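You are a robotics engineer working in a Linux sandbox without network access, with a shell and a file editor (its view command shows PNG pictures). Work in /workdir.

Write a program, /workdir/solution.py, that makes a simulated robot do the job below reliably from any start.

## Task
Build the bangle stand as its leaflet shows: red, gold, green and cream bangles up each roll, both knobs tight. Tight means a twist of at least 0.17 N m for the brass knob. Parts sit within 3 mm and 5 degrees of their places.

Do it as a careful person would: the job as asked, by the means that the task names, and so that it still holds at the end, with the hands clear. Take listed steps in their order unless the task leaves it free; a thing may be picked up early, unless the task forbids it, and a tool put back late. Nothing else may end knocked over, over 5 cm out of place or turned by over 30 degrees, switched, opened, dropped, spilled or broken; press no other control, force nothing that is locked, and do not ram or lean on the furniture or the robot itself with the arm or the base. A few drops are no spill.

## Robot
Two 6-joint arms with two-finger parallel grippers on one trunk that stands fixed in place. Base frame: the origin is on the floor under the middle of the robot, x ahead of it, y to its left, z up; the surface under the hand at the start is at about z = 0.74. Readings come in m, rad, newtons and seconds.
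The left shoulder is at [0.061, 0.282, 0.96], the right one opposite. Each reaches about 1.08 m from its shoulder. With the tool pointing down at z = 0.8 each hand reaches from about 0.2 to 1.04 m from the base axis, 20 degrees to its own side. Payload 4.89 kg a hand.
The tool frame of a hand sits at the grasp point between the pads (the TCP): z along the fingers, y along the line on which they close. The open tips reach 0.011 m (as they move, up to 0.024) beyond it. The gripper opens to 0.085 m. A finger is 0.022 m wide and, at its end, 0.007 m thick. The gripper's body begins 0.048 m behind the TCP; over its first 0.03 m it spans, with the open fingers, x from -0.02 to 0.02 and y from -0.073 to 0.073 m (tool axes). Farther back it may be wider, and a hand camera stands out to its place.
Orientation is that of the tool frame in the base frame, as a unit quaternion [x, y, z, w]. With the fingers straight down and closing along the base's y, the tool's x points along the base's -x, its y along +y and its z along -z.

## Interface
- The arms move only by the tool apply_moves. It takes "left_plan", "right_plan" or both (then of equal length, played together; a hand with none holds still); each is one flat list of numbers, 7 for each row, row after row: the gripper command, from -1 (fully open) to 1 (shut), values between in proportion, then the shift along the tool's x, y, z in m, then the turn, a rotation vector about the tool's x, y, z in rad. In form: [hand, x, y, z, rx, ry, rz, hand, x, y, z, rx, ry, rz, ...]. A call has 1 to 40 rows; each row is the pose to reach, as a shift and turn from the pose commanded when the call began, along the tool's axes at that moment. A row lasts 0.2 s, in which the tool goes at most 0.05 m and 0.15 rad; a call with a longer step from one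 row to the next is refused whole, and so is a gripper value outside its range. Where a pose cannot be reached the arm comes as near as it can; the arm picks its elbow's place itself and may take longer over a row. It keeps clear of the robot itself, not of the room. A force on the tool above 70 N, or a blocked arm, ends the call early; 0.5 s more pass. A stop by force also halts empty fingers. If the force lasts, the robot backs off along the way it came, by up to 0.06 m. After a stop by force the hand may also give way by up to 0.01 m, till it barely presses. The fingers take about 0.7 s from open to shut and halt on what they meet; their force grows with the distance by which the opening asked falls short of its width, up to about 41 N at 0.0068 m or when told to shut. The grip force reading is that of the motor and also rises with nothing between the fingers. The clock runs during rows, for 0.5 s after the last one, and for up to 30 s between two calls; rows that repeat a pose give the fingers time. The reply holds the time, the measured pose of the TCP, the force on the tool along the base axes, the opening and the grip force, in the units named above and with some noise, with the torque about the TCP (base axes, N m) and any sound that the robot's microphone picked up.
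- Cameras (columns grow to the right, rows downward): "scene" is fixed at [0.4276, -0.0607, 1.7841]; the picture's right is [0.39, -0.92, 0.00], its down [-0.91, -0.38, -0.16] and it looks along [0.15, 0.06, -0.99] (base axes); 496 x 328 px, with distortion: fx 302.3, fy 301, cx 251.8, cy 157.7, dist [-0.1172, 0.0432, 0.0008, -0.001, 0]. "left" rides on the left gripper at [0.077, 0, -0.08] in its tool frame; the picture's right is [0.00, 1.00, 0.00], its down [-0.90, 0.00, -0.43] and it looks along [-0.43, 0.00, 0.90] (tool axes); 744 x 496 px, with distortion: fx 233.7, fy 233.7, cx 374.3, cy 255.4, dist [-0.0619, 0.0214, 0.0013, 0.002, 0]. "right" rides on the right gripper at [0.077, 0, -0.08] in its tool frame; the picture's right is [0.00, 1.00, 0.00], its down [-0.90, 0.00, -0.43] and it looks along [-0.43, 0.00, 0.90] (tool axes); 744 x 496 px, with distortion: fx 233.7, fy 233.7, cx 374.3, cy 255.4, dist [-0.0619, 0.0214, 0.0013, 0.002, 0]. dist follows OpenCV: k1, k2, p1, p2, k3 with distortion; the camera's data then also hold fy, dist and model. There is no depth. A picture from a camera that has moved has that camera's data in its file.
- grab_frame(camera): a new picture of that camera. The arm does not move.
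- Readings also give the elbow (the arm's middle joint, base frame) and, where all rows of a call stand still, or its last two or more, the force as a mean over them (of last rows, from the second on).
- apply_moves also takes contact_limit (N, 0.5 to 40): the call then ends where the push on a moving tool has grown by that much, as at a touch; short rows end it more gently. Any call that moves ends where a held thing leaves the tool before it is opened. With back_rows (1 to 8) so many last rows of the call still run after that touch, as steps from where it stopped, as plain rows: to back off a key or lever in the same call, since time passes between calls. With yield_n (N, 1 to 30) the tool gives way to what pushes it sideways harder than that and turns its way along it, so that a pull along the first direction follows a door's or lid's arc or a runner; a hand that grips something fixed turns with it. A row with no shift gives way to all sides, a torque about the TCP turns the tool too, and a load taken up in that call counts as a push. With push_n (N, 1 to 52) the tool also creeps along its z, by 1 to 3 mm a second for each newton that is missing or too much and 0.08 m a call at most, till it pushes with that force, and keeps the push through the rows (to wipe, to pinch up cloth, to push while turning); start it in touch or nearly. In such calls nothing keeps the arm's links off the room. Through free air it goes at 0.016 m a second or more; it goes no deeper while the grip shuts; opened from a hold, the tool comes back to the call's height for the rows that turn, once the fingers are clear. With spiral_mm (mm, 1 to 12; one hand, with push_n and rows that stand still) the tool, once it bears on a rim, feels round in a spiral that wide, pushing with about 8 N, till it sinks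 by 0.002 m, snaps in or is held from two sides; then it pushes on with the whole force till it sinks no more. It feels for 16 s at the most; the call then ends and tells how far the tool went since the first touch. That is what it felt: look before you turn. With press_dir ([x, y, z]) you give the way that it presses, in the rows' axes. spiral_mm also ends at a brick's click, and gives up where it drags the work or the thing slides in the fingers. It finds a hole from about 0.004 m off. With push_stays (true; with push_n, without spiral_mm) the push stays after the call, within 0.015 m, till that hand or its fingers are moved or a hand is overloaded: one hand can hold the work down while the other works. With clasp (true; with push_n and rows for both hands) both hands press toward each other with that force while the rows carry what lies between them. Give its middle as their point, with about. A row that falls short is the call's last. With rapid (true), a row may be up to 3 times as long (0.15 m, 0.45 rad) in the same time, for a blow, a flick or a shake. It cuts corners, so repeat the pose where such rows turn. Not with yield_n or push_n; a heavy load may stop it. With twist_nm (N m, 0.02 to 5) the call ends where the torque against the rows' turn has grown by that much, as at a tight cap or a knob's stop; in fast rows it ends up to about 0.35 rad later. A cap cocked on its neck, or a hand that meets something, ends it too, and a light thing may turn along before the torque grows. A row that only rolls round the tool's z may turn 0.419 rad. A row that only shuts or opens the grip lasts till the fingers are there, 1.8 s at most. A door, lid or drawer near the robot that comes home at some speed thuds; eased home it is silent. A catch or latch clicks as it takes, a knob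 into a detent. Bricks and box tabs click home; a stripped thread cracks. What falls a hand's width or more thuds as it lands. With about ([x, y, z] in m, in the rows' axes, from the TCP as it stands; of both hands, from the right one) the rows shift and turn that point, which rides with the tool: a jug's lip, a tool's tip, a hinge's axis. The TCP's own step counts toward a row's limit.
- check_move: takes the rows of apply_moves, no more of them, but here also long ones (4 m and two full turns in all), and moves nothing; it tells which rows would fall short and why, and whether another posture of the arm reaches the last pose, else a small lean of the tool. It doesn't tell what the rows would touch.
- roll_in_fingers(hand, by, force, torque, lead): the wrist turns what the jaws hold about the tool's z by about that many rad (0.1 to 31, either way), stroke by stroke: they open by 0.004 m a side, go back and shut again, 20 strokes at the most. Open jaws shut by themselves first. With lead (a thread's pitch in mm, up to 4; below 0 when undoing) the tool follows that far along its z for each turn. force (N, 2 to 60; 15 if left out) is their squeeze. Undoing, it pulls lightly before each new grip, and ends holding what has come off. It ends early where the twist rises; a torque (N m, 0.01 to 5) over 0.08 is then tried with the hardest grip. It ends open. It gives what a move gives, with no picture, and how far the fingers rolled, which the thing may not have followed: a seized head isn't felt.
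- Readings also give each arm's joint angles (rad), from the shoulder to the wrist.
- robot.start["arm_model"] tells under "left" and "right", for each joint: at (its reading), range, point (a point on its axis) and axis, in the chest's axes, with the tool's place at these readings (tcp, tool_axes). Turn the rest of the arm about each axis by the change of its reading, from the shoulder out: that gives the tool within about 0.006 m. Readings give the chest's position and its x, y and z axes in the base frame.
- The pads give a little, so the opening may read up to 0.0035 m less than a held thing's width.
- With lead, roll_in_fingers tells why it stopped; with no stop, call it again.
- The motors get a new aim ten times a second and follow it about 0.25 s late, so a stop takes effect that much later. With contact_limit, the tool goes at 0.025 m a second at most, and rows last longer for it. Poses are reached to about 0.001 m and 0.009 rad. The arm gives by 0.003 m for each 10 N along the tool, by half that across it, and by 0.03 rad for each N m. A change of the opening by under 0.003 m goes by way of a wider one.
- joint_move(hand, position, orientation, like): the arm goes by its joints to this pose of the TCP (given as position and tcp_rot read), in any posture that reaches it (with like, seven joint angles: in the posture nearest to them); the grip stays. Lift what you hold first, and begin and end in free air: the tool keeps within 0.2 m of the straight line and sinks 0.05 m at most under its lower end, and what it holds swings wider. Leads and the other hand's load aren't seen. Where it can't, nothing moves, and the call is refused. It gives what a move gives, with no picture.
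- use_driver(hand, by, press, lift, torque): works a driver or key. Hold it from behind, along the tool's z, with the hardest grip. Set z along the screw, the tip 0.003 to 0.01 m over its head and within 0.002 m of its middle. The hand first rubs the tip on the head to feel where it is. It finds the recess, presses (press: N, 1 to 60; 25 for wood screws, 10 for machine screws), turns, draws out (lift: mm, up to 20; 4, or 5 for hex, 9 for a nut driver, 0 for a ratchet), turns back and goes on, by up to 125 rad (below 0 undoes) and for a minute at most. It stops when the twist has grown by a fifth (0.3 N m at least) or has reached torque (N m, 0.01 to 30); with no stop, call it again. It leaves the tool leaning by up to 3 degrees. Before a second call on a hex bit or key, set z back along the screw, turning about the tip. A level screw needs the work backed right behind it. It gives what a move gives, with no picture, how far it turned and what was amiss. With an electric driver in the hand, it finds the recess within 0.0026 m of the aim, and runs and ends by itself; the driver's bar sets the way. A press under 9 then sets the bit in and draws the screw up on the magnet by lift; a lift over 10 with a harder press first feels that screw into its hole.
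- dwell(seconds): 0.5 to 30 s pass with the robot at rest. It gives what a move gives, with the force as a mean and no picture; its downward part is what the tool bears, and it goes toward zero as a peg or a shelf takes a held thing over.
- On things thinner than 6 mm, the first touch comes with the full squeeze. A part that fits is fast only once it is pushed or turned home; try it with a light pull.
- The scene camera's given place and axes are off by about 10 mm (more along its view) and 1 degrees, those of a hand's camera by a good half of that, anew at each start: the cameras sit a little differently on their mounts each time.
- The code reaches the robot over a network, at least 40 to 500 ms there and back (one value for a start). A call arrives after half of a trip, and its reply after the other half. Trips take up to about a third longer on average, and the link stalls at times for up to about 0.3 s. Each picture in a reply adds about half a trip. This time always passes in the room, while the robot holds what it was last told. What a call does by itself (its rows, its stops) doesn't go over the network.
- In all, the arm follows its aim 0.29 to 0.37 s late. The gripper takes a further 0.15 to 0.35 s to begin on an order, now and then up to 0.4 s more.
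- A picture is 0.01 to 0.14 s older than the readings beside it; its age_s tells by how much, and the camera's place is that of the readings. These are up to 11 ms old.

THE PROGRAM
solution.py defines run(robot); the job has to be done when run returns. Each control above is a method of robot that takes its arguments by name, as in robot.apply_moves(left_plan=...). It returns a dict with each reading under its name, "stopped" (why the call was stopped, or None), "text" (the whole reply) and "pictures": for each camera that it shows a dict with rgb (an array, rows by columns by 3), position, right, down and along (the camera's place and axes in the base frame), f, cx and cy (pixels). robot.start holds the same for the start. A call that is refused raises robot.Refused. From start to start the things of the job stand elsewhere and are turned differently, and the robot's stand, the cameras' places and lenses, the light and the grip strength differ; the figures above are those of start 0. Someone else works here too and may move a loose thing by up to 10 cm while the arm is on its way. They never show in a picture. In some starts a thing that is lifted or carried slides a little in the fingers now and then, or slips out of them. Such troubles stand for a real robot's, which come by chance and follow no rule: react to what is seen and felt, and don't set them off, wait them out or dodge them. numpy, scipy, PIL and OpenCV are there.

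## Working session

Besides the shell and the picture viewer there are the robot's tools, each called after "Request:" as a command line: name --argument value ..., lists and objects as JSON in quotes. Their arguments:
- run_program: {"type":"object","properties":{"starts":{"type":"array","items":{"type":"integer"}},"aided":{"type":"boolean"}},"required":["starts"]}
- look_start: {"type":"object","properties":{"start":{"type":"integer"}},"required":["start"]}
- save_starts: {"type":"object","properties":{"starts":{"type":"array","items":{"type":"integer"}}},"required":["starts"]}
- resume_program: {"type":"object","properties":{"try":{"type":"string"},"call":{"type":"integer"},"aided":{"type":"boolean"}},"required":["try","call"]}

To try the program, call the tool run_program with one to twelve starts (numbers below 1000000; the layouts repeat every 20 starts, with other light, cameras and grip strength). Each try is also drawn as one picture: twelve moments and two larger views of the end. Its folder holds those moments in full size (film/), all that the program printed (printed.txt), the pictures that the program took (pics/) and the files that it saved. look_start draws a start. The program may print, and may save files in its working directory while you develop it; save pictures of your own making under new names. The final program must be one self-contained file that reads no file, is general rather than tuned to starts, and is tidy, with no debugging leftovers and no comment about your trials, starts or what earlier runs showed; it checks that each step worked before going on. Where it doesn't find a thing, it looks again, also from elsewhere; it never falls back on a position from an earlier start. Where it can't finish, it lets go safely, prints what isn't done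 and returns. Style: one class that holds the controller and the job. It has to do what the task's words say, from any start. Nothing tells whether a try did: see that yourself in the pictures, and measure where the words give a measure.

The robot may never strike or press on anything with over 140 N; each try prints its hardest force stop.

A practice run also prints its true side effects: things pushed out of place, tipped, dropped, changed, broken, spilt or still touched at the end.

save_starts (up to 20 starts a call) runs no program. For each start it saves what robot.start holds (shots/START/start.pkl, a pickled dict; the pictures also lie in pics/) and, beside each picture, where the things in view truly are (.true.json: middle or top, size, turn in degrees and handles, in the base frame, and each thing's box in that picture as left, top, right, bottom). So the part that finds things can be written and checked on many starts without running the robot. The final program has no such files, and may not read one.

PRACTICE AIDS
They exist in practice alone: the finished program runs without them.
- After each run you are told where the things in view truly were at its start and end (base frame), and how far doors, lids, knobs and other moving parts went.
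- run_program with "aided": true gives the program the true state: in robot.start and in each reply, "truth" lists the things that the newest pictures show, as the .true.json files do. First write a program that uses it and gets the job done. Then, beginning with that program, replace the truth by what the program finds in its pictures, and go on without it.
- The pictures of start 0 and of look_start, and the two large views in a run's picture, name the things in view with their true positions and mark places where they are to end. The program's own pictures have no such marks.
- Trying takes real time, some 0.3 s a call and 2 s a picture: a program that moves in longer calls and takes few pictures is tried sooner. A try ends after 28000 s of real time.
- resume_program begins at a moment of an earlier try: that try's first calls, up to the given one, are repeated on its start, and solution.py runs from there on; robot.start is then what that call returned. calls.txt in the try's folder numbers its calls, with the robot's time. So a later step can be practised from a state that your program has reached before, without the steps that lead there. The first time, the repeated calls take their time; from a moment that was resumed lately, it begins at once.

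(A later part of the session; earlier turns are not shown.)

```bash
cd /workdir; ls; wc -l src/*.py; cat build.sh; cat src/a_head.py
```

```text
build.sh
clean.py
dev
pics
runs
shots
solution.py
src
start0
tmp
  173 src/a_head.py
  396 src/b_vision.py
  122 src/c_parts.py
   79 src/d_room.py
  715 src/e_job.py
 1485 total
#!/bin/bash
# build.sh            -> clean solution.py ; build.sh dev [state.pkl] -> with the logging wrapper
cd /workdir
python3 - "$@" <<'P'
import sys,glob
parts=[open(f).read().strip('\n') for f in sorted(glob.glob('src/[a-e]_*.py'))]
s='\n\n\n'.join(parts)+'\n'
open('clean.py','w').write(s)
if len(sys.argv)>1:
    s+="\n_RESUME=%r\n_TRACED='explore get_to_know fit_next search plan_grasp pick look_closely check_load follow_stand place seat set_down is_fitted is_screwed_down tighten take_stock examine find_fallen lift_fallen retrieve'.split()\n"%(sys.argv[2] if len(sys.argv)>2 and sys.argv[2]!='-' else None)
    s+="_BEFORE=%r\n"%(open(sys.argv[3]).read() if len(sys.argv)>3 else None)
    s+=open('dev/debug.py').read()
open('solution.py','w').write(s)
P
python3 -c "import ast;ast.parse(open('/workdir/solution.py').read())" && wc -l solution.py
"""Builds the bangle stand: two rolls, four colours of bangles, the bar and two tight knobs.

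Everything is measured with the hand cameras, which are first calibrated on the speckles of the
granite base.  Positions are in the robot's base axes, with heights counted from the table top.
"""
from types import SimpleNamespace as Record

import cv2
import numpy as np
from scipy.optimize import least_squares
from scipy.spatial.transform import Rotation

UP = np.array([0.0, 0.0, 1.0])
LEVEL = Rotation.identity()

# The robot.
TABLE_HEIGHT = 0.74
CAMERA_PLACE = np.array([0.077, 0.0, -0.08])
CAMERA_TURN = Rotation.from_euler("xyz", [-25.5, 0, 90], degrees=True)
FULL_GAP = 0.085
PALM_DEPTH = 0.046
TRAVEL_HEIGHT = 0.215
MAX_YAW = 1.9
PITCH_RANGE = (-0.96, 0.45)

# The stand.
BASE_TOP = 0.022
ROD_TOP = 0.124
ROD_OFFSET = 0.052
COLOURS = ("red", "gold", "green", "cream")
KNOB_TIGHT_HEIGHT = 0.123
THREAD_LEAD = 0.00125 / (2 * np.pi)
KNOB_TORQUE = 0.26

# The leaflet's steps: kind of part, colour, height of its middle, and on which rods it goes.
STEPS = ([Record(kind="roll", colour=None, height=0.061, sides=(-1, 1))]
         + [Record(kind="bangle", colour=colour, height=0.029 + 0.014 * level, sides=(-1, 1))
            for level, colour in enumerate(COLOURS)]
         + [Record(kind="bar", colour=None, height=0.106, sides=(0,)),
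            Record(kind="knob", colour=None, height=0.130, sides=(-1, 1))])

# How parts are held: the gap they leave, the height of the spot that is held, and how far that
# spot lies beyond the tool's grasp point.
GRIPS = {"roll": Record(width=0.050, height=0.054, depth=0.008),
         "bangle": Record(width=0.0625, height=0.007, depth=0.016),
         "bar": Record(width=0.028, height=0.006, depth=0.020),
         "knob": Record(width=0.0265, height=0.011, depth=0.0185)}

# How fallen parts may come to rest: tilted by so many degrees about their y and x, and with their
# lowest point on the table or at such heights on the stand.
RESTS = {"roll": Record(tilts=[(0, 0), (70, 0), (90, 0), (110, 0), (180, 0)], floors=(0, BASE_TOP)),
         "bangle": Record(tilts=[(0, 0), (20, 0), (45, 0), (70, 0), (90, 0)], floors=(0, BASE_TOP, 0.06)),
         "bar": Record(tilts=[(0, 0), (12, 0), (0, 90)], floors=(0, BASE_TOP, 0.1, ROD_TOP)),
         "knob": Record(tilts=[(0, 0), (90, 0), (180, 0)], floors=(0, BASE_TOP, 0.112))}


# ---------------------------------------------------------------------------------- shapes, poses

def solid(profile, core=(0.0, 0.0), bore=0.0, holes=(0.0,)):
    """A body made of (radius, height) rings round a rectangular core, with holes along its x."""
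    angles = (np.arange(48) + 0.5) * np.pi / 24
    circle = np.c_[np.cos(angles), np.sin(angles)]
    rings = [np.c_[r * circle + np.sign(circle) * core, np.full(48, z)] for r, z in profile]
    return Record(rings=rings, circle=circle, core=np.array(core), bore=bore,
                  holes=holes if bore else (), half=-profile[0][1], rim=profile[-1][1],
                  radius=max(r for r, _ in profile), thin=bore > profile[-1][1])


SHAPES = {
    "base": solid([(0.020, -0.011), (0.020, 0.011)], core=(0.080, 0.026)),
    "rod": solid([(0.0035, -0.051), (0.0035, 0.0505), (0.003, 0.051)]),
    "roll": solid([(0.0247, -0.039), (0.0247, 0.027), (0.0189, 0.039)], bore=0.0044),
    "bangle": solid([(0.0305, -0.007), (0.0313, 0.0055)], bore=0.027),
    "bar": solid([(0.012, -0.006), (0.012, 0.006)], core=(0.0627, 0.0014), bore=0.0044,
                 holes=(-ROD_OFFSET, ROD_OFFSET)),
    "knob": solid([(0.009, -0.011), (0.0133, -0.002), (0.0133, 0.007), (0.0105, 0.011)]),
}


def pose(centre, rot=LEVEL):
    return Record(centre=np.array(centre, float), rot=rot)


def about_z(angle):
    return Rotation.from_rotvec(angle * UP)


def heading(rot):
    x, y, _ = rot.apply([1.0, 0.0, 0.0])
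    return np.arctan2(y, x)


def tilt(rot):
    return np.arccos(np.clip(rot.apply(UP)[2], -1, 1))


def wrap(angle, period=2 * np.pi):
    return (angle + period / 2) % period - period / 2


def to_world(frame, points):
    return frame.centre + np.asarray(points, float) @ frame.rot.as_matrix().T


def to_frame(frame, points):
    return (np.asarray(points, float) - frame.centre) @ frame.rot.as_matrix()


def compose(outer, inner):
    return pose(to_world(outer, inner.centre), outer.rot * inner.rot)


def relative(outer, other):
    return pose(to_frame(outer, other.centre), outer.rot.inv() * other.rot)


def inverse(frame):
    return relative(frame, pose([0, 0, 0]))


def raised(frame, rise):
    return pose(frame.centre + rise * UP, frame.rot)


def apart(one, other):
    """Level distance between two poses."""
    return np.hypot(*(one.centre - other.centre)[:2])


def corners_of(kind, frame):
    return to_world(frame, np.vstack(SHAPES[kind].rings))


def resting(kind, spot, rot, floor=0.0):
    """The pose in which a part, turned so, touches a floor at a spot."""
    return pose([*spot[:2], floor - corners_of(kind, pose([0, 0, 0], rot))[:, 2].min()], rot)


def nudged(frame, twist):
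    return pose(frame.centre + twist[:3], Rotation.from_rotvec(twist[3:]) * frame.rot)


def ramp(value, low, high):
    return np.clip((value - low) / (high - low), 0, 1)


def pointing_down(yaw=0.0, pitch=0.0, roll=0.0):
    """Tool orientation; at yaw 0 the camera is on the robot's side, and pitch leans away from it."""
    return Rotation.from_euler("ZYX", [yaw, -pitch, roll]) * Rotation.from_quat([0, 1, 0, 0])


def tool_angles(rot):
    """The yaw, pitch and roll that pointing_down takes."""
    return (rot * pointing_down().inv()).as_euler("ZYX") * [1, -1, 1]


def path_through(corners, stride):
    """Tool poses in short steps from the first corner through the others."""
    poses = []
    for start, end in zip(corners, corners[1:]):
        angles, shift = tool_angles(start.rot), end.centre - start.centre
        turn = tool_angles(end.rot) - angles
        count = int(np.ceil(max(np.linalg.norm(shift) / stride, np.abs(turn).sum() / 0.14) - 0.01))
        poses += [pose(start.centre + share * shift, pointing_down(*angles + share * turn))
                  for share in np.arange(1, count + 1) / max(count, 1)]
    return poses


def headroom(side, tool):
    """How much higher the tool of the arm on this side could be; below zero it is out of reach."""
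    x, y, z = to_world(tool, [0, 0, -0.242]) - [0.06, 0.42 * side, 0.96 - TABLE_HEIGHT]
    out = np.sqrt(max(x * x + y * y - 0.134 ** 2, 0)) - 0.1
    return np.sqrt(0.809 ** 2 - out ** 2) - z if out < 0.809 else -1.0
```

```bash
cd /workdir; cat src/b_vision.py
```

```text
# ---------------------------------------------------------------------------------------- cameras

def make_view(shot, calibration):
    """Places a picture.  The calibration holds corrections to mount, lens and table height."""
    tool = pose(shot.tool.centre - calibration[9] * UP, shot.tool.rot)
    lens = shot.lens + np.r_[calibration[[6, 6, 7, 8]], np.zeros(4)]
    camera = compose(tool, pose(CAMERA_PLACE + calibration[:3],
                                CAMERA_TURN * Rotation.from_rotvec(calibration[3:6])))
    return Record(rgb=shot.rgb, tone=shot.tone, gap=shot.gap, tool=tool, camera=camera, lens=lens,
                  edges=None, bare=None)


def pinhole(view, points):
    local = to_frame(view.camera, points)
    return local[..., :2] / np.maximum(local[..., 2:], 1e-3)


def project(view, points):
    fx, fy, cx, cy, k1, k2, p1, p2 = view.lens
    a, b = np.moveaxis(np.clip(pinhole(view, points), -3, 3), -1, 0)
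    r2 = a * a + b * b
    gain = 1 + k1 * r2 + k2 * r2 * r2
    return np.stack([fx * (a * gain + 2 * p1 * a * b + p2 * (r2 + 2 * a * a)) + cx,
                     fy * (b * gain + p1 * (r2 + 2 * b * b) + 2 * p2 * a * b) + cy], -1)


def read_pixels(image, pixels, how=cv2.INTER_LINEAR):
    where = np.float32(pixels if pixels.ndim == 3 else pixels[None])
    values = cv2.remap(image, where, None, how, borderMode=cv2.BORDER_REPLICATE)
    return values if pixels.ndim == 3 else values[0]


def sample(view, image, points, how=cv2.INTER_LINEAR):
    return read_pixels(image, project(view, points), how)


def in_sight(view, points):
    """Which points lie inside the picture and are not behind the gripper."""
    pixels = project(view, points)
    rows, columns = view.rgb.shape[:2]
    clear = ((pixels > 3) & (pixels < [columns - 4, rows - 4])).all(-1)
    eye = to_frame(view.tool, view.camera.centre)
    low = clear & (pixels[..., 1] > 0.5 * rows)
    rays = to_frame(view.tool, points[low]) - eye + 1e-9
    half, tip = view.gap / 2, finger_reach(view.gap)
    boxes = [((-0.02, -0.05, -0.15), (0.02, 0.05, -0.05)),
             ((-0.038, -0.04, -0.15), (0.038, 0.04, -0.07))]
    for side in (-1, 1):
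        boxes += [((-0.012, side * (half + 0.001), -0.02), (0.012, side * (half + 0.009), tip)),
                  ((-0.019, side * (half + 0.006), -0.06), (0.019, side * (half + 0.03), -0.02))]
    blocked = np.zeros(len(rays), bool)
    for corners in boxes:
        hits = (np.array(corners)[:, None] - eye) / rays
        blocked |= hits.min(0).max(-1) < np.minimum(hits.max(0).min(-1), 1)
    clear[low] = ~blocked
    return clear


def finger_reach(gap):
    """How far the finger tips stand beyond the tool's grasp point."""
    return 0.024 - 0.013 * (gap / FULL_GAP) ** 2.5


def plane_grid(frame, half_x, half_y, step):
    """Points on the frame's xy plane; columns run along its x and rows along its y."""
    x, y = np.meshgrid(*(np.arange(-round(h / step), round(h / step) + 1) * step
                         for h in (half_x, half_y)))
    return to_world(frame, np.dstack([x, y, 0 * x]))


def log_tone(rgb):
    """Per pixel: redness and blueness against green, and brightness, all as logarithms."""
    log = np.log(cv2.GaussianBlur(np.float32(rgb), (0, 0), 0.7) + 6)
    return np.dstack([log[..., 0] - log[..., 1], log[..., 2] - log[..., 1], log.mean(2)])


def table_tone(tone, guess=None):
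    """The most common tone in the upper part of a picture, which is that of the table."""
    tones = tone[:280:3, ::3].reshape(-1, 3)
    middle = np.median(tones, axis=0) if guess is None else guess
    for radius in (0.15, 0.1, 0.07):
        near = np.hypot(*(tones - middle)[:, :2].T) < radius
        if near.mean() > 0.05:
            middle = np.median(tones[near], axis=0)
    return middle


def evidence(tone, kind):
    """From 0 to 1: how much a tone, taken relative to the table's, looks like a thing or colour."""
    red, blue = tone[..., 0], tone[..., 1]
    if kind == "red":
        return ramp(red, 0.15, 0.35) * ramp(red - blue, 0.0, 0.15)
    if kind == "gold":
        return ramp(-blue, 0.15, 0.3) * ramp(red, -0.22, -0.1)
    if kind == "green":
        return ramp(-red, 0.17, 0.3)
    if kind == "cream":
        return ramp(-np.hypot(red + 0.1, blue - 0.18), -0.17, -0.1) * ramp(tone[..., 2], -1, -0.6)
    if kind == "roll":
        return ramp(blue, 0.3, 0.5) * ramp(red, 0.0, 0.1)
    if kind in ("knob", "rod"):
        return ramp(-blue, 0.2, 0.5) * ramp(red, -0.3, -0.15)
    if kind == "bar":
        return ramp(red + 0.6 * blue, 0.06, 0.18) * ramp(-blue, -0.55, -0.4)
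    if kind == "base":
        return ramp(blue, 0.1, 0.2) * ramp(-red, 0.0, 0.08)
    warm_shade = ramp(-tone[..., 2], 0.3, 1.1)
    red = red - np.clip(red, 0, 0.12 * warm_shade)
    blue = blue - np.clip(blue, -0.28 * warm_shade, 0)
    return ramp(np.hypot(1.3 * red, blue), 0.07, 0.17)


# ------------------------------------------------------------------------------- fitting outlines

def edge_maps(view):
    """Colour gradients relative to the local brightness, and their strength in 8 directions."""
    if view.edges is None:
        image = cv2.GaussianBlur(np.float32(view.rgb), (0, 0), 0.8)
        level = cv2.GaussianBlur(image, (0, 0), 5) + 10
        mix = np.float32([[1 / 3, 1 / 3, 1 / 3], [1, -1, 0], [0, -1, 1]])
        gx, gy = (cv2.transform(cv2.Sobel(image, -1, *order, scale=1 / 8) / level, mix)
                  for order in ((1, 0), (0, 1)))
        xx, xy, yy = ((a * b).sum(2) for a, b in ((gx, gx), (gx, gy), (gy, gy)))
        angles = np.arange(8, dtype=np.float32)[:, None, None] * np.float32(np.pi / 8)
        cos, sin = np.cos(angles), np.sin(angles)
        strength = np.sqrt(np.maximum(xx * cos * cos + 2 * xy * cos * sin + yy * sin * sin, 0))
        strength = np.maximum(strength - 0.7 * np.roll(strength, 4, axis=0), 0)
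        view.edges = Record(gx=gx, gy=gy, response=np.uint8(255 * strength / (strength + 0.05)))
    return view.edges


def outline(view, shape, frame):
    """Visible edge points of a shape in its own frame: normals in the picture, weights and flags.

    The flags mark the silhouette, whose normals point outward.  A thin ring is best told by its rim.
    """
    eye = to_frame(frame, view.camera.centre)
    cloud = np.vstack(shape.rings)
    hull = cv2.convexHull(np.float32(pinhole(view, to_world(frame, cloud))), returnPoints=False)
    loops = [("silhouette", cloud[hull.ravel()])]
    near = np.sign(eye[2]) * shape.rim
    if abs(eye[2]) > shape.half + 0.005:
        loops.append(("face", shape.rings[-1 if near > 0 else 0]))
        for x in shape.holes:
            ring = shape.bore * shape.circle + [x, 0]
            loops.append(("hole", np.c_[ring, np.full(len(ring), near)]))
            if shape.thin:
                loops.append(("foot", np.c_[ring, np.full(len(ring), -0.7 * near)]))
    border = np.float32(project(view, to_world(frame, loops[0][1])))
    spacing = max(2.0, cv2.arcLength(border, True) / 110)
    found = []
    for name, loop in loops:
        loop = np.vstack([loop, loop[:1]])
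        steps = np.linalg.norm(np.diff(project(view, to_world(frame, loop)), axis=0), axis=1)
        length = np.r_[0, np.cumsum(steps)]
        marks = np.arange(0, length[-1], 2.0 if name == "hole" and not shape.thin else spacing)
        points, ahead, behind = (
            np.stack([np.interp((marks + shift) % length[-1], length, c) for c in loop.T], -1)
            for shift in (0, 1, -1))
        along = project(view, to_world(frame, ahead)) - project(view, to_world(frame, behind))
        normals = along[:, ::-1] * [1, -1] / (np.linalg.norm(along, axis=1, keepdims=True) + 1e-9)
        keep = in_sight(view, to_world(frame, points))
        if name == "face" and not shape.thin:
            keep &= [cv2.pointPolygonTest(border, tuple(p), True) > 2
                     for p in project(view, to_world(frame, points))]
        if name == "foot":
            mouth = points + (eye - points) * 1.7 * near / (eye[2] + 0.7 * near)
            keep &= np.hypot(*mouth[:, :2].T) < shape.bore - 0.001
        weight = 1.0 if name in ("hole", "face" if shape.thin else "silhouette") else 0.3
        found.append((points[keep], normals[keep], np.full(keep.sum(), weight),
                      np.full(keep.sum(), name == "silhouette")))
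    return [np.concatenate(column) for column in zip(*found)]


def outline_motion(view, shape, frame, moves):
    """The outline's pixels, normals and weights, and how the pixels shift with each move."""
    points, normals, weights, _ = outline(view, shape, frame)
    pixels = project(view, to_world(frame, points))
    shifts = [(project(view, to_world(nudged(frame, 0.01 * move), points)) - pixels) / 0.01
              for move in moves]
    return pixels, normals, weights, np.stack(shifts, -1)


def edge_offsets(view, pixels, normals):
    """Distance along each normal to the nearest clear edge, and that edge's weight."""
    edges, steps = edge_maps(view), np.arange(-3, 3.1, 0.5)
    line = pixels[:, None] + steps[:, None] * normals[:, None]
    across = sum(read_pixels(g, line, cv2.INTER_CUBIC) * normals[:, None, axis, None]
                 for axis, g in enumerate((edges.gx, edges.gy)))
    strength = np.linalg.norm(across, axis=2)
    before, middle, after = strength[:, :-2], strength[:, 1:-1], strength[:, 2:]
    peaks = np.where((middle > before) & (middle >= after), ramp(middle, 0.012, 0.06), 0)
    best = np.arange(len(pixels)), np.argmax(peaks * np.exp(-steps[1:-1] ** 2 / 4), axis=1)
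    bend = np.minimum(before - 2 * middle + after, -1e-9)[best]
    fine = np.clip(0.25 * (before - after)[best] / bend, -0.5, 0.5)
    return steps[1:-1][best[1]] + fine, peaks[best]


def fit_outline(views, shape, frame, moves):
    """Fits a shape to the edges in the views by some moves; the first three are searched through.

    Returns its pose and the share of the outline that lies on edges.
    """
    moves = np.array(moves, float)
    seen = [(view, *outline_motion(view, shape, frame, moves)) for view in views]
    seen = [item for item in seen if len(item[1]) >= 10]
    if not seen:
        return frame, 0.0
    travel = np.max([np.linalg.norm(shifts, axis=1).max(0) for *_, shifts in seen], axis=0)
    counts = np.minimum(np.ceil(travel / 1.2), 13).astype(int) * (np.arange(len(moves)) < 3)
    trials = np.stack(np.meshgrid(*(np.arange(-n, n + 1) / max(n, 1) for n in counts)), -1)
    trials = np.float32(trials.reshape(-1, len(moves)))
    merit = -0.03 * (trials ** 2).sum(1)
    for view, pixels, normals, weights, shifts in seen:
        response = edge_maps(view).response
        direction = np.round(np.arctan2(normals[:, 1], normals[:, 0]) * 8 / np.pi).astype(int) % 8
        x, y = (np.clip(np.float32(pixels[:, axis] + 0.5) + trials @ np.float32(shifts[:, axis].T),
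                        0, response.shape[2 - axis] - 1).astype(np.int32) for axis in (0, 1))
        merit = merit + response[direction, y, x] @ weights / (255 * weights.sum() * len(seen))
    frame = nudged(frame, trials[np.argmax(merit)] @ moves)
    support = 0.0
    for tolerance in (2.0, 1.5, 1.0, 1.0):
        rows = []
        for view, *_ in seen:
            pixels, normals, weights, shifts = outline_motion(view, shape, frame, moves)
            if len(pixels):
                rows.append((np.einsum("na,nak->nk", normals, shifts), weights,
                             *edge_offsets(view, pixels, normals)))
        if not rows:
            return frame, 0.0
        slopes, weights, offsets, clarity = (np.concatenate(column) for column in zip(*rows))
        step = np.zeros(len(moves))
        for _ in range(4):
            trust = weights * clarity / (1 + ((offsets - slopes @ step) / tolerance) ** 2) ** 2
            step = np.linalg.solve(slopes.T @ (slopes * trust[:, None]) + np.eye(len(moves)),
                                   slopes.T @ (offsets * trust))
        frame = nudged(frame, step @ moves)
        support = np.average(clarity * (np.abs(offsets - slopes @ step) < 1.2), weights=weights)
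    return frame, support


def table_moves(shift, turn=0.0):
    """Moves of a thing that rests on a level surface."""
    moves = [[shift, 0, 0, 0, 0, 0], [0, shift, 0, 0, 0, 0]]
    return moves + [[0, 0, 0, 0, 0, turn]] if turn else moves


# ------------------------------------------------------------------------------- the granite base

def speckles(view, points, step):
    grey = cv2.cvtColor(np.float32(sample(view, view.rgb, points, cv2.INTER_CUBIC)),
                        cv2.COLOR_RGB2GRAY)
    return cv2.GaussianBlur(grey, (0, 0), 0.0007 / step) - cv2.GaussianBlur(grey, (0, 0), 0.004 / step)


def best_match(image, template, mask=None):
    """Correlation of the best match and its offset from the image's middle, in pixels."""
    scores = cv2.matchTemplate(image, template, cv2.TM_CCOEFF_NORMED, mask=mask)
    scores[~(np.abs(scores) <= 1)] = 0
    _, best, _, (x, y) = cv2.minMaxLoc(scores)
    if not (0 < x < scores.shape[1] - 1 and 0 < y < scores.shape[0] - 1):
        return 0.0, np.zeros(3)
    fine = [0.5 * (a - c) / min(a - 2 * b + c, -1e-9)
            for a, b, c in (scores[y, x - 1:x + 2], scores[y - 1:y + 2, x])]
    return best, np.array([x - scores.shape[1] // 2 + fine[0], y - scores.shape[0] // 2 + fine[1], 0])


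def match_granite(view, template, frame, shift, turns, mask=None):
    """Finds the pose of the granite's top face from a template of its speckles."""
    step = 0.001
    half_y, half_x = np.array(template.shape) // 2 * step + shift
    best = 0.0, frame
    for turn in turns:
        trial = pose(frame.centre, about_z(turn) * frame.rot)
        image = speckles(view, plane_grid(trial, half_x, half_y, step), step)
        score, offset = best_match(image, template, mask)
        if score > best[0]:
            best = score, pose(to_world(trial, offset * step), trial.rot)
    return best


def footprint_filter(shape, yaw, step, margin):
    """Kernel that takes the mean over a shape's footprint less that over a band round it."""
    size = shape.radius + shape.core.max() + margin + 0.012
    local = plane_grid(pose([0, 0, 0], about_z(-yaw)), size, size, step)[..., :2]
    distance = np.linalg.norm(np.maximum(np.abs(local) - shape.core, 0), axis=-1) - shape.radius
    inside, outside = distance < 0, (distance > margin) & (distance < margin + 0.01)
    if shape.thin:
        inside, outside = inside & (distance > -0.004), outside | (distance < -0.015)
    return np.float32(inside / inside.sum() - outside / outside.sum())


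def find_base(view):
    """The likeliest pose of the granite's top face in a view, with a score up to 1."""
    step = 0.002
    points = plane_grid(pose([*view.camera.centre[:2], BASE_TOP]), 0.4, 0.5, step)
    tone = sample(view, view.tone, points)
    grain = cv2.blur(np.abs(tone[..., 2] - cv2.blur(tone[..., 2], (5, 5))), (5, 5))
    granite = np.float32(evidence(tone, "base") * ramp(grain, 0.02, 0.07) * in_sight(view, points))
    found = []
    for yaw in np.radians(np.arange(0, 180, 4)):
        scores = cv2.filter2D(granite, -1, footprint_filter(SHAPES["base"], yaw, step, 0.008))
        _, score, _, (x, y) = cv2.minMaxLoc(scores)
        found.append((score, pose(points[y, x], about_z(yaw))))
    return max(found, key=lambda item: item[0])


def granite_marks(views, reference, top, shift, turns):
    """Follows a grid of small granite patches from the reference view through all views."""
    step, half, slack = 0.0005, 20, 10
    marks = np.array([[30 * i, 28 * j, 0] for i in range(-5, 6) for j in range(-2, 3)])
    whole = speckles(reference, plane_grid(top, 0.08, 0.032, 0.001), 0.001)
    sharp = speckles(reference, plane_grid(top, 0.1, 0.05, step), step)
    corners = marks[:, :2] + np.array(sharp.shape[::-1]) // 2

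    def window(image, x, y, size):
        return image[y - size:y + size + 1, x - size:x + size + 1]

    sightings = []
    for view in views:
        score, there = match_granite(view, whole, top, shift, turns)
        image = speckles(view, plane_grid(there, 0.1, 0.05, step), step)
        scores, offsets = zip(*(best_match(window(image, x, y, half + slack),
                                           window(sharp, x, y, half)) for x, y in corners))
        good = np.flatnonzero((np.array(scores) > 0.7) & (score > 0.25))
        sightings.append((good, project(view, to_world(there, (marks + offsets) * step))[good]))
    return to_world(top, marks * step), sightings


def calibrate(shots):
    """Fits the calibration to pictures of the base; the first of them shows it well.

    Returns the calibration and the pose of the granite's top face, or None.
    """
    calibration = np.zeros(10)
    doubt = np.array([0.02] * 3 + [0.03] * 3 + [1, 1, 1, 0.02])
    for shift, turns in ((0.05, np.radians(np.arange(-8, 9, 2))), (0.015, [0]), (0.005, [0])):
        views = [make_view(shot, calibration) for shot in shots]
        _, top = find_base(views[0])
        marks, sightings = granite_marks(views, views[0], top, shift, turns)
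        if sum(len(good) >= 15 for good, _ in sightings) < 6:
            return None

        def residuals(values):
            points = marks + np.c_[values[10:].reshape(-1, 2), np.zeros(len(marks))]
            misses = [(project(make_view(shot, values[:10]), points[good]) - pixels).ravel()
                      for shot, (good, pixels) in zip(shots, sightings)]
            return np.concatenate(misses + [0.3 * values[:10] / doubt, values[10:]])

        result = least_squares(residuals, np.r_[calibration, np.zeros(2 * len(marks))],
                               loss="soft_l1", f_scale=0.3, x_scale="jac", max_nfev=25)
        calibration = result.x[:10]
    return (calibration, top) if np.median(np.abs(result.fun)) < 0.25 else None


def measure_stand(views, top):
    """Refines the pose of the granite's top face, so that the rods stand on its x axis."""
    slab, _ = fit_outline(views, SHAPES["base"], pose(top.centre - BASE_TOP / 2 * UP, top.rot),
                          table_moves(0.006, 0.06))
    rods = []
    for side in (-1, 1):
        middle = to_world(slab, [side * ROD_OFFSET, 0, ROD_TOP / 2])
        rod, support = fit_outline(views, SHAPES["rod"], pose(middle), table_moves(0.002))
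        if support < 0.4:
            return None
        rods.append(rod.centre[:2])
    span = rods[1] - rods[0]
    if abs(np.hypot(*span) - 2 * ROD_OFFSET) > 0.002:
        return None
    return pose([*np.mean(rods, axis=0), BASE_TOP], about_z(np.arctan2(span[1], span[0])))


def granite_template(views, top):
    points = plane_grid(top, 0.096, 0.042, 0.001)
    return np.float32(np.median([speckles(view, points, 0.001) for view in views], axis=0))


def bare_granite(view, top, covers):
    """Which points of the granite's template a view shows past the things that stand on it."""
    free = np.ones(view.rgb.shape[:2], np.uint8)
    for kind, frame in covers:
        corners = corners_of(kind, compose(top, frame))
        cv2.fillConvexPoly(free, cv2.convexHull(np.int32(project(view, corners))), 0)
    points = plane_grid(top, 0.096, 0.042, 0.001)
    return cv2.erode(sample(view, free, points) * in_sight(view, points), np.ones((5, 5)))


def track_granite(view, template, top, covers, shift, turn):
    """The granite's top face, sought within a shift and turn of a pose; None if it isn't there."""
    for reach, turns in ((shift, np.arange(-turn, turn + 0.001, 0.025)),
                         (0.003, np.linspace(-0.015, 0.015, 13))):
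        mask = bare_granite(view, top, covers)
        if mask.mean() < 0.04:
            return None
        score, top = match_granite(view, template, top, reach, turns, mask)
    return top if score > 0.55 else None
```

```bash
cd /workdir; cat src/c_parts.py
```

```text
# -------------------------------------------------------------------------------- the loose parts

def propose(view, kind, look, around, reach, levels, least):
    """Rough poses where a part's footprint has a look at each of some levels, the likeliest first."""
    shape, step = SHAPES[kind], 0.002
    ground = plane_grid(pose([*around[:2], 0]), reach, reach, step)
    likeness = np.min([evidence(sample(view, view.tone, ground + z * UP), look) for z in levels], 0)
    likeness = np.float32(likeness * in_sight(view, ground + np.mean(levels) * UP))
    yaws = np.radians(np.arange(0, 180, 6)) if kind == "bar" else [0.0]
    scores = np.array([cv2.filter2D(likeness, -1, footprint_filter(shape, yaw, step, 0.005))
                       for yaw in yaws])
    best = scores.max(0)
    rows, columns = np.nonzero((best > least) & (best == cv2.dilate(best, np.ones((13, 13)))))
    order = np.argsort(-best[rows, columns])[:16 if look == "bangle" else 6]
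    return [pose(ground[y, x] + shape.half * UP, about_z(yaws[scores[:, y, x].argmax()]))
            for y, x in zip(rows[order], columns[order])]


def tones_beside(view, shape, frame):
    """Tones just inside and just outside a shape's silhouette."""
    points, normals, _, silhouette = outline(view, shape, frame)
    if silhouette.sum() < 10:
        return None
    pixels = project(view, to_world(frame, points[silhouette]))
    scale = view.lens[0] / np.linalg.norm(frame.centre - view.camera.centre)
    inward = scale * (0.0017 if shape.thin else 0.004)
    return [read_pixels(view.tone, pixels + shift * normals[silhouette])
            for shift in (-inward, 2 + scale * 0.004)]


def bangle_colours(view, frame):
    """How much a bangle's rim and inner wall look like each of the four colours."""
    shape = SHAPES["bangle"]
    eye = to_frame(frame, view.camera.centre)
    near = np.sign(eye[2]) * shape.half
    far_side = shape.circle[shape.circle @ eye[:2] < -0.5 * np.hypot(*eye[:2])]
    points = to_world(frame, np.vstack(
        [np.c_[0.0287 * shape.circle, np.full(len(shape.circle), near)]]
        + [np.c_[shape.bore * far_side, np.full(len(far_side), z * near)] for z in (0.5, 0, -0.3)]))
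    points = points[in_sight(view, points)]
    if len(points) < 10:
        return np.zeros(4)
    red, blue, _ = sample(view, view.tone, points).T
    vivid = [ramp(np.percentile(red + np.minimum(blue, 0), 75), 0.05, 0.25),
             ramp(np.percentile(-blue, 75), 0.12, 0.35),
             ramp(np.percentile(-red, 75), 0.17, 0.35)]
    vivid[1] *= 1 - vivid[2]
    return np.array(vivid + [1 - max(vivid)])


def rim_share(view, frame, colour):
    """How much of the near rim of a bangle on a roll, within 2 mm of a pose, has a colour."""
    shape = SHAPES["bangle"]
    toward = (view.camera.centre - frame.centre)[:2]
    near = shape.circle[shape.circle @ toward > 0.2 * np.hypot(*toward)]
    middles = plane_grid(frame, 0.002, 0.002, 0.001).reshape(-1, 1, 3)
    rims = middles + np.c_[0.029 * near, np.full(len(near), shape.rim)]
    return (evidence(sample(view, view.tone, rims), colour) * in_sight(view, rims)).mean(1).max()


def look_beside(view, kind, look, frame):
    """How much a part's silhouette has a look just inside, and just outside."""
    tones = tones_beside(view, SHAPES[kind], frame)
    return [evidence(side, look).mean() for side in tones] if tones else [0.0, 0.0]


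def judge_part(view, kind, frame, support):
    """From 0 to 1: how surely a fitted outline is a whole part of this kind."""
    tones = tones_beside(view, SHAPES[kind], frame)
    if tones is None:
        return 0.0
    inside, outside = tones
    whole = in_sight(view, corners_of(kind, frame)).mean()
    contrast = evidence(inside, kind).mean() - evidence(outside, kind).mean()
    on_table = 1 - evidence(outside, "anything").mean()
    if kind == "bangle":
        hole = sample(view, view.tone, plane_grid(frame, 0.009, 0.009, 0.003))
        contrast = min(contrast, 1 - evidence(hole, "anything").mean())
    return support * ramp(contrast, 0, 0.5) * ramp(on_table, 0.15, 0.4) * ramp(whole, 0.6, 0.95)


def find_parts(view, kind, around, reach):
    """The parts of a kind that stand upright on the table within reach of a point."""
    parts = []
    levels = {"roll": (0.003, 0.066), "knob": (0.008, 0.019)}.get(kind, (0.003, 0.011))
    for guess in propose(view, kind, kind, around, reach, levels, 0.25):
        moves = table_moves(0.006, 0.1 if kind == "bar" else 0)
        frame, support = fit_outline([view], SHAPES[kind], guess, moves)
        score = judge_part(view, kind, frame, support)
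        if score > 0.2:
            colours = bangle_colours(view, frame) if kind == "bangle" else np.zeros(4)
            parts.append(Record(kind=kind, pose=frame, score=score, colours=colours))
    return parts


def fit_fallen(views, kind, look, spot, floor):
    """The part that best explains the views, however it has come to rest at a spot on a floor."""
    shape, trials = SHAPES[kind], []
    for lean, roll in RESTS[kind].tilts:
        turn = 0.27 if kind == "bar" or lean % 180 else 0
        for yaw in range(0, 360, 30) if turn else [0]:
            guess = resting(kind, spot, Rotation.from_euler("ZYX", [yaw, lean, roll], True), floor)
            trials.append(fit_outline(views, shape, guess, table_moves(0.01 + shape.half / 3, turn)))
    parts = []
    for frame, support in sorted(trials, key=lambda trial: -trial[1])[:5]:
        for _ in range(2 * (len(views) > 1)):
            frame, support = fit_outline(views, shape, frame, np.diag([0.004] * 3 + [0.2] * 3))
        inside, outside = np.mean([look_beside(view, kind, look, frame) for view in views], axis=0)
        parts.append(Record(kind=kind, pose=frame, score=support * ramp(inside - outside, 0, 0.4), dbg=(support,inside,outside)))
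    return max(parts, key=lambda part: part.score)


def is_standing(part):
    """Whether a part stands the right way up on the table itself."""
    return tilt(part.pose.rot) < 0.1 and part.pose.centre[2] < SHAPES[part.kind].half + 0.003


def upright_pitch(kind, hold):
    """The tool's pitch at which a part that is held so stands upright."""
    x, _, z = hold.rot.apply(UP)
    return wrap(np.arctan2(-x, -z) + 0.9, np.pi if kind == "bangle" else 2 * np.pi) - 0.9
```

```bash
cd /workdir; cat src/d_room.py
```

```text
# ----------------------------------------------------------------------------- what is in the way

GRID_STEP = 0.005
GRID = plane_grid(pose([0.7, 0, 0]), 0.5, 0.75, GRID_STEP)
LEVELS = np.array([0, 8, 16, 30, 45, 65, 85, 110, 135, 160, 190, 220, 250]) / 1000
UNSEEN_HEIGHT = 0.11
LEAFLET_LEAN = 0.74
LEAFLET_HEIGHT = 0.27


def seen_through(view, points):
    """Which points lie in front of bare table in a view, and so are in free air."""
    if view.bare is None:
        bare = (evidence(view.tone, "anything") < 0.5) & (view.tone[..., 2] > -1)
        view.bare = cv2.morphologyEx(np.uint8(bare), cv2.MORPH_OPEN, np.ones((5, 5))) > 0
    free = in_sight(view, points) & (points[..., 2] < view.camera.centre[2] - 0.03)
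    columns, rows = np.round(project(view, points[free])).astype(int).T
    free[free.copy()] = view.bare[rows, columns]
    return free


def carve(heights, view):
    """Lowers a height map wherever the view shows free air."""
    for level in LEVELS[LEVELS < UNSEEN_HEIGHT]:
        higher = heights > level
        free = seen_through(view, GRID[higher] + level * UP)
        heights[higher] = np.where(free, level, heights[higher])


def leaflet_heights(views, beyond):
    """Height map of the leaflets, which lean away from the robot over table that can be seen."""
    foot = GRID[..., 0] > beyond
    for level in (0, 0.04, 0.08):
        for view in views:
            foot[foot.copy()] = ~seen_through(view, GRID[foot] + [LEAFLET_LEAN * level, 0, level])
    foot = cv2.morphologyEx(np.uint8(foot), cv2.MORPH_CLOSE, np.ones((5, 3)))
    foot = cv2.morphologyEx(foot, cv2.MORPH_OPEN, np.ones((21, 3)))
    depth = GRID_STEP * np.cumsum(np.maximum.accumulate(foot, axis=1), axis=1)
    return np.minimum(depth / LEAFLET_LEAN + 0.015 * (depth > 0), LEAFLET_HEIGHT)


def footprint(shape, frame, margin):
    local = np.abs(to_frame(frame, GRID)[..., :2])
    return np.linalg.norm(np.maximum(local - shape.core, 0), axis=-1) < shape.radius + margin


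def room_at_levels(heights):
    """For each level, the distance from each cell to the nearest thing that stands higher."""
    def distance(mask):
        return cv2.distanceTransform(np.uint8(mask), cv2.DIST_L2, 5).clip(0, 1000)

    return GRID_STEP * np.array([distance(heights <= z) - distance(heights > z) for z in LEVELS])


def hand_outline(gap):
    """Points on the underside of a hand, in its tool frame, and the room wanted round each."""
    half, tip = gap / 2, finger_reach(gap)
    ring = SHAPES["rod"].circle[::6]
    fingers = [(half + 0.001, tip), (half + 0.008, tip), (half + 0.02, -0.02)]
    points = [(x, side * y, z) for x in (-0.011, 0.011) for side in (-1, 1) for y, z in fingers]
    points += [(x, side * max(half + 0.031, 0.063), -0.04)
               for x in (-0.018, 0, 0.018) for side in (-1, 1)]
    points += [(x, y, -0.055) for x in (0.055, 0.1) for y in (-0.025, 0.025)]
    points += [(*(radius * direction), z)
               for radius, z in ((0.045, -0.07), (0.06, -0.17), (0.06, -0.25)) for direction in ring]
    points = np.array(points)
    return points, np.where(points[:, 2] > -0.03, 0.015, 0.03)


def crowding(room, tool, gap):
    """How badly a hand at this pose lacks room; about 1 for each point that touches something."""
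    local, wanted = hand_outline(gap)
    points = to_world(tool, local)
    cells = np.round((points - GRID[0, 0])[:, :2] / GRID_STEP).astype(int)
    columns, rows = np.clip(cells, 0, np.array(GRID.shape[1::-1]) - 1).T
    levels = np.maximum(np.searchsorted(LEVELS, points[:, 2] - 0.003) - 1, 0)
    lack = np.clip(1 - room[levels, rows, columns] / wanted, 0, 2)
    return (lack ** 2) @ (points[:, 2] < LEAFLET_HEIGHT + 0.01)
```

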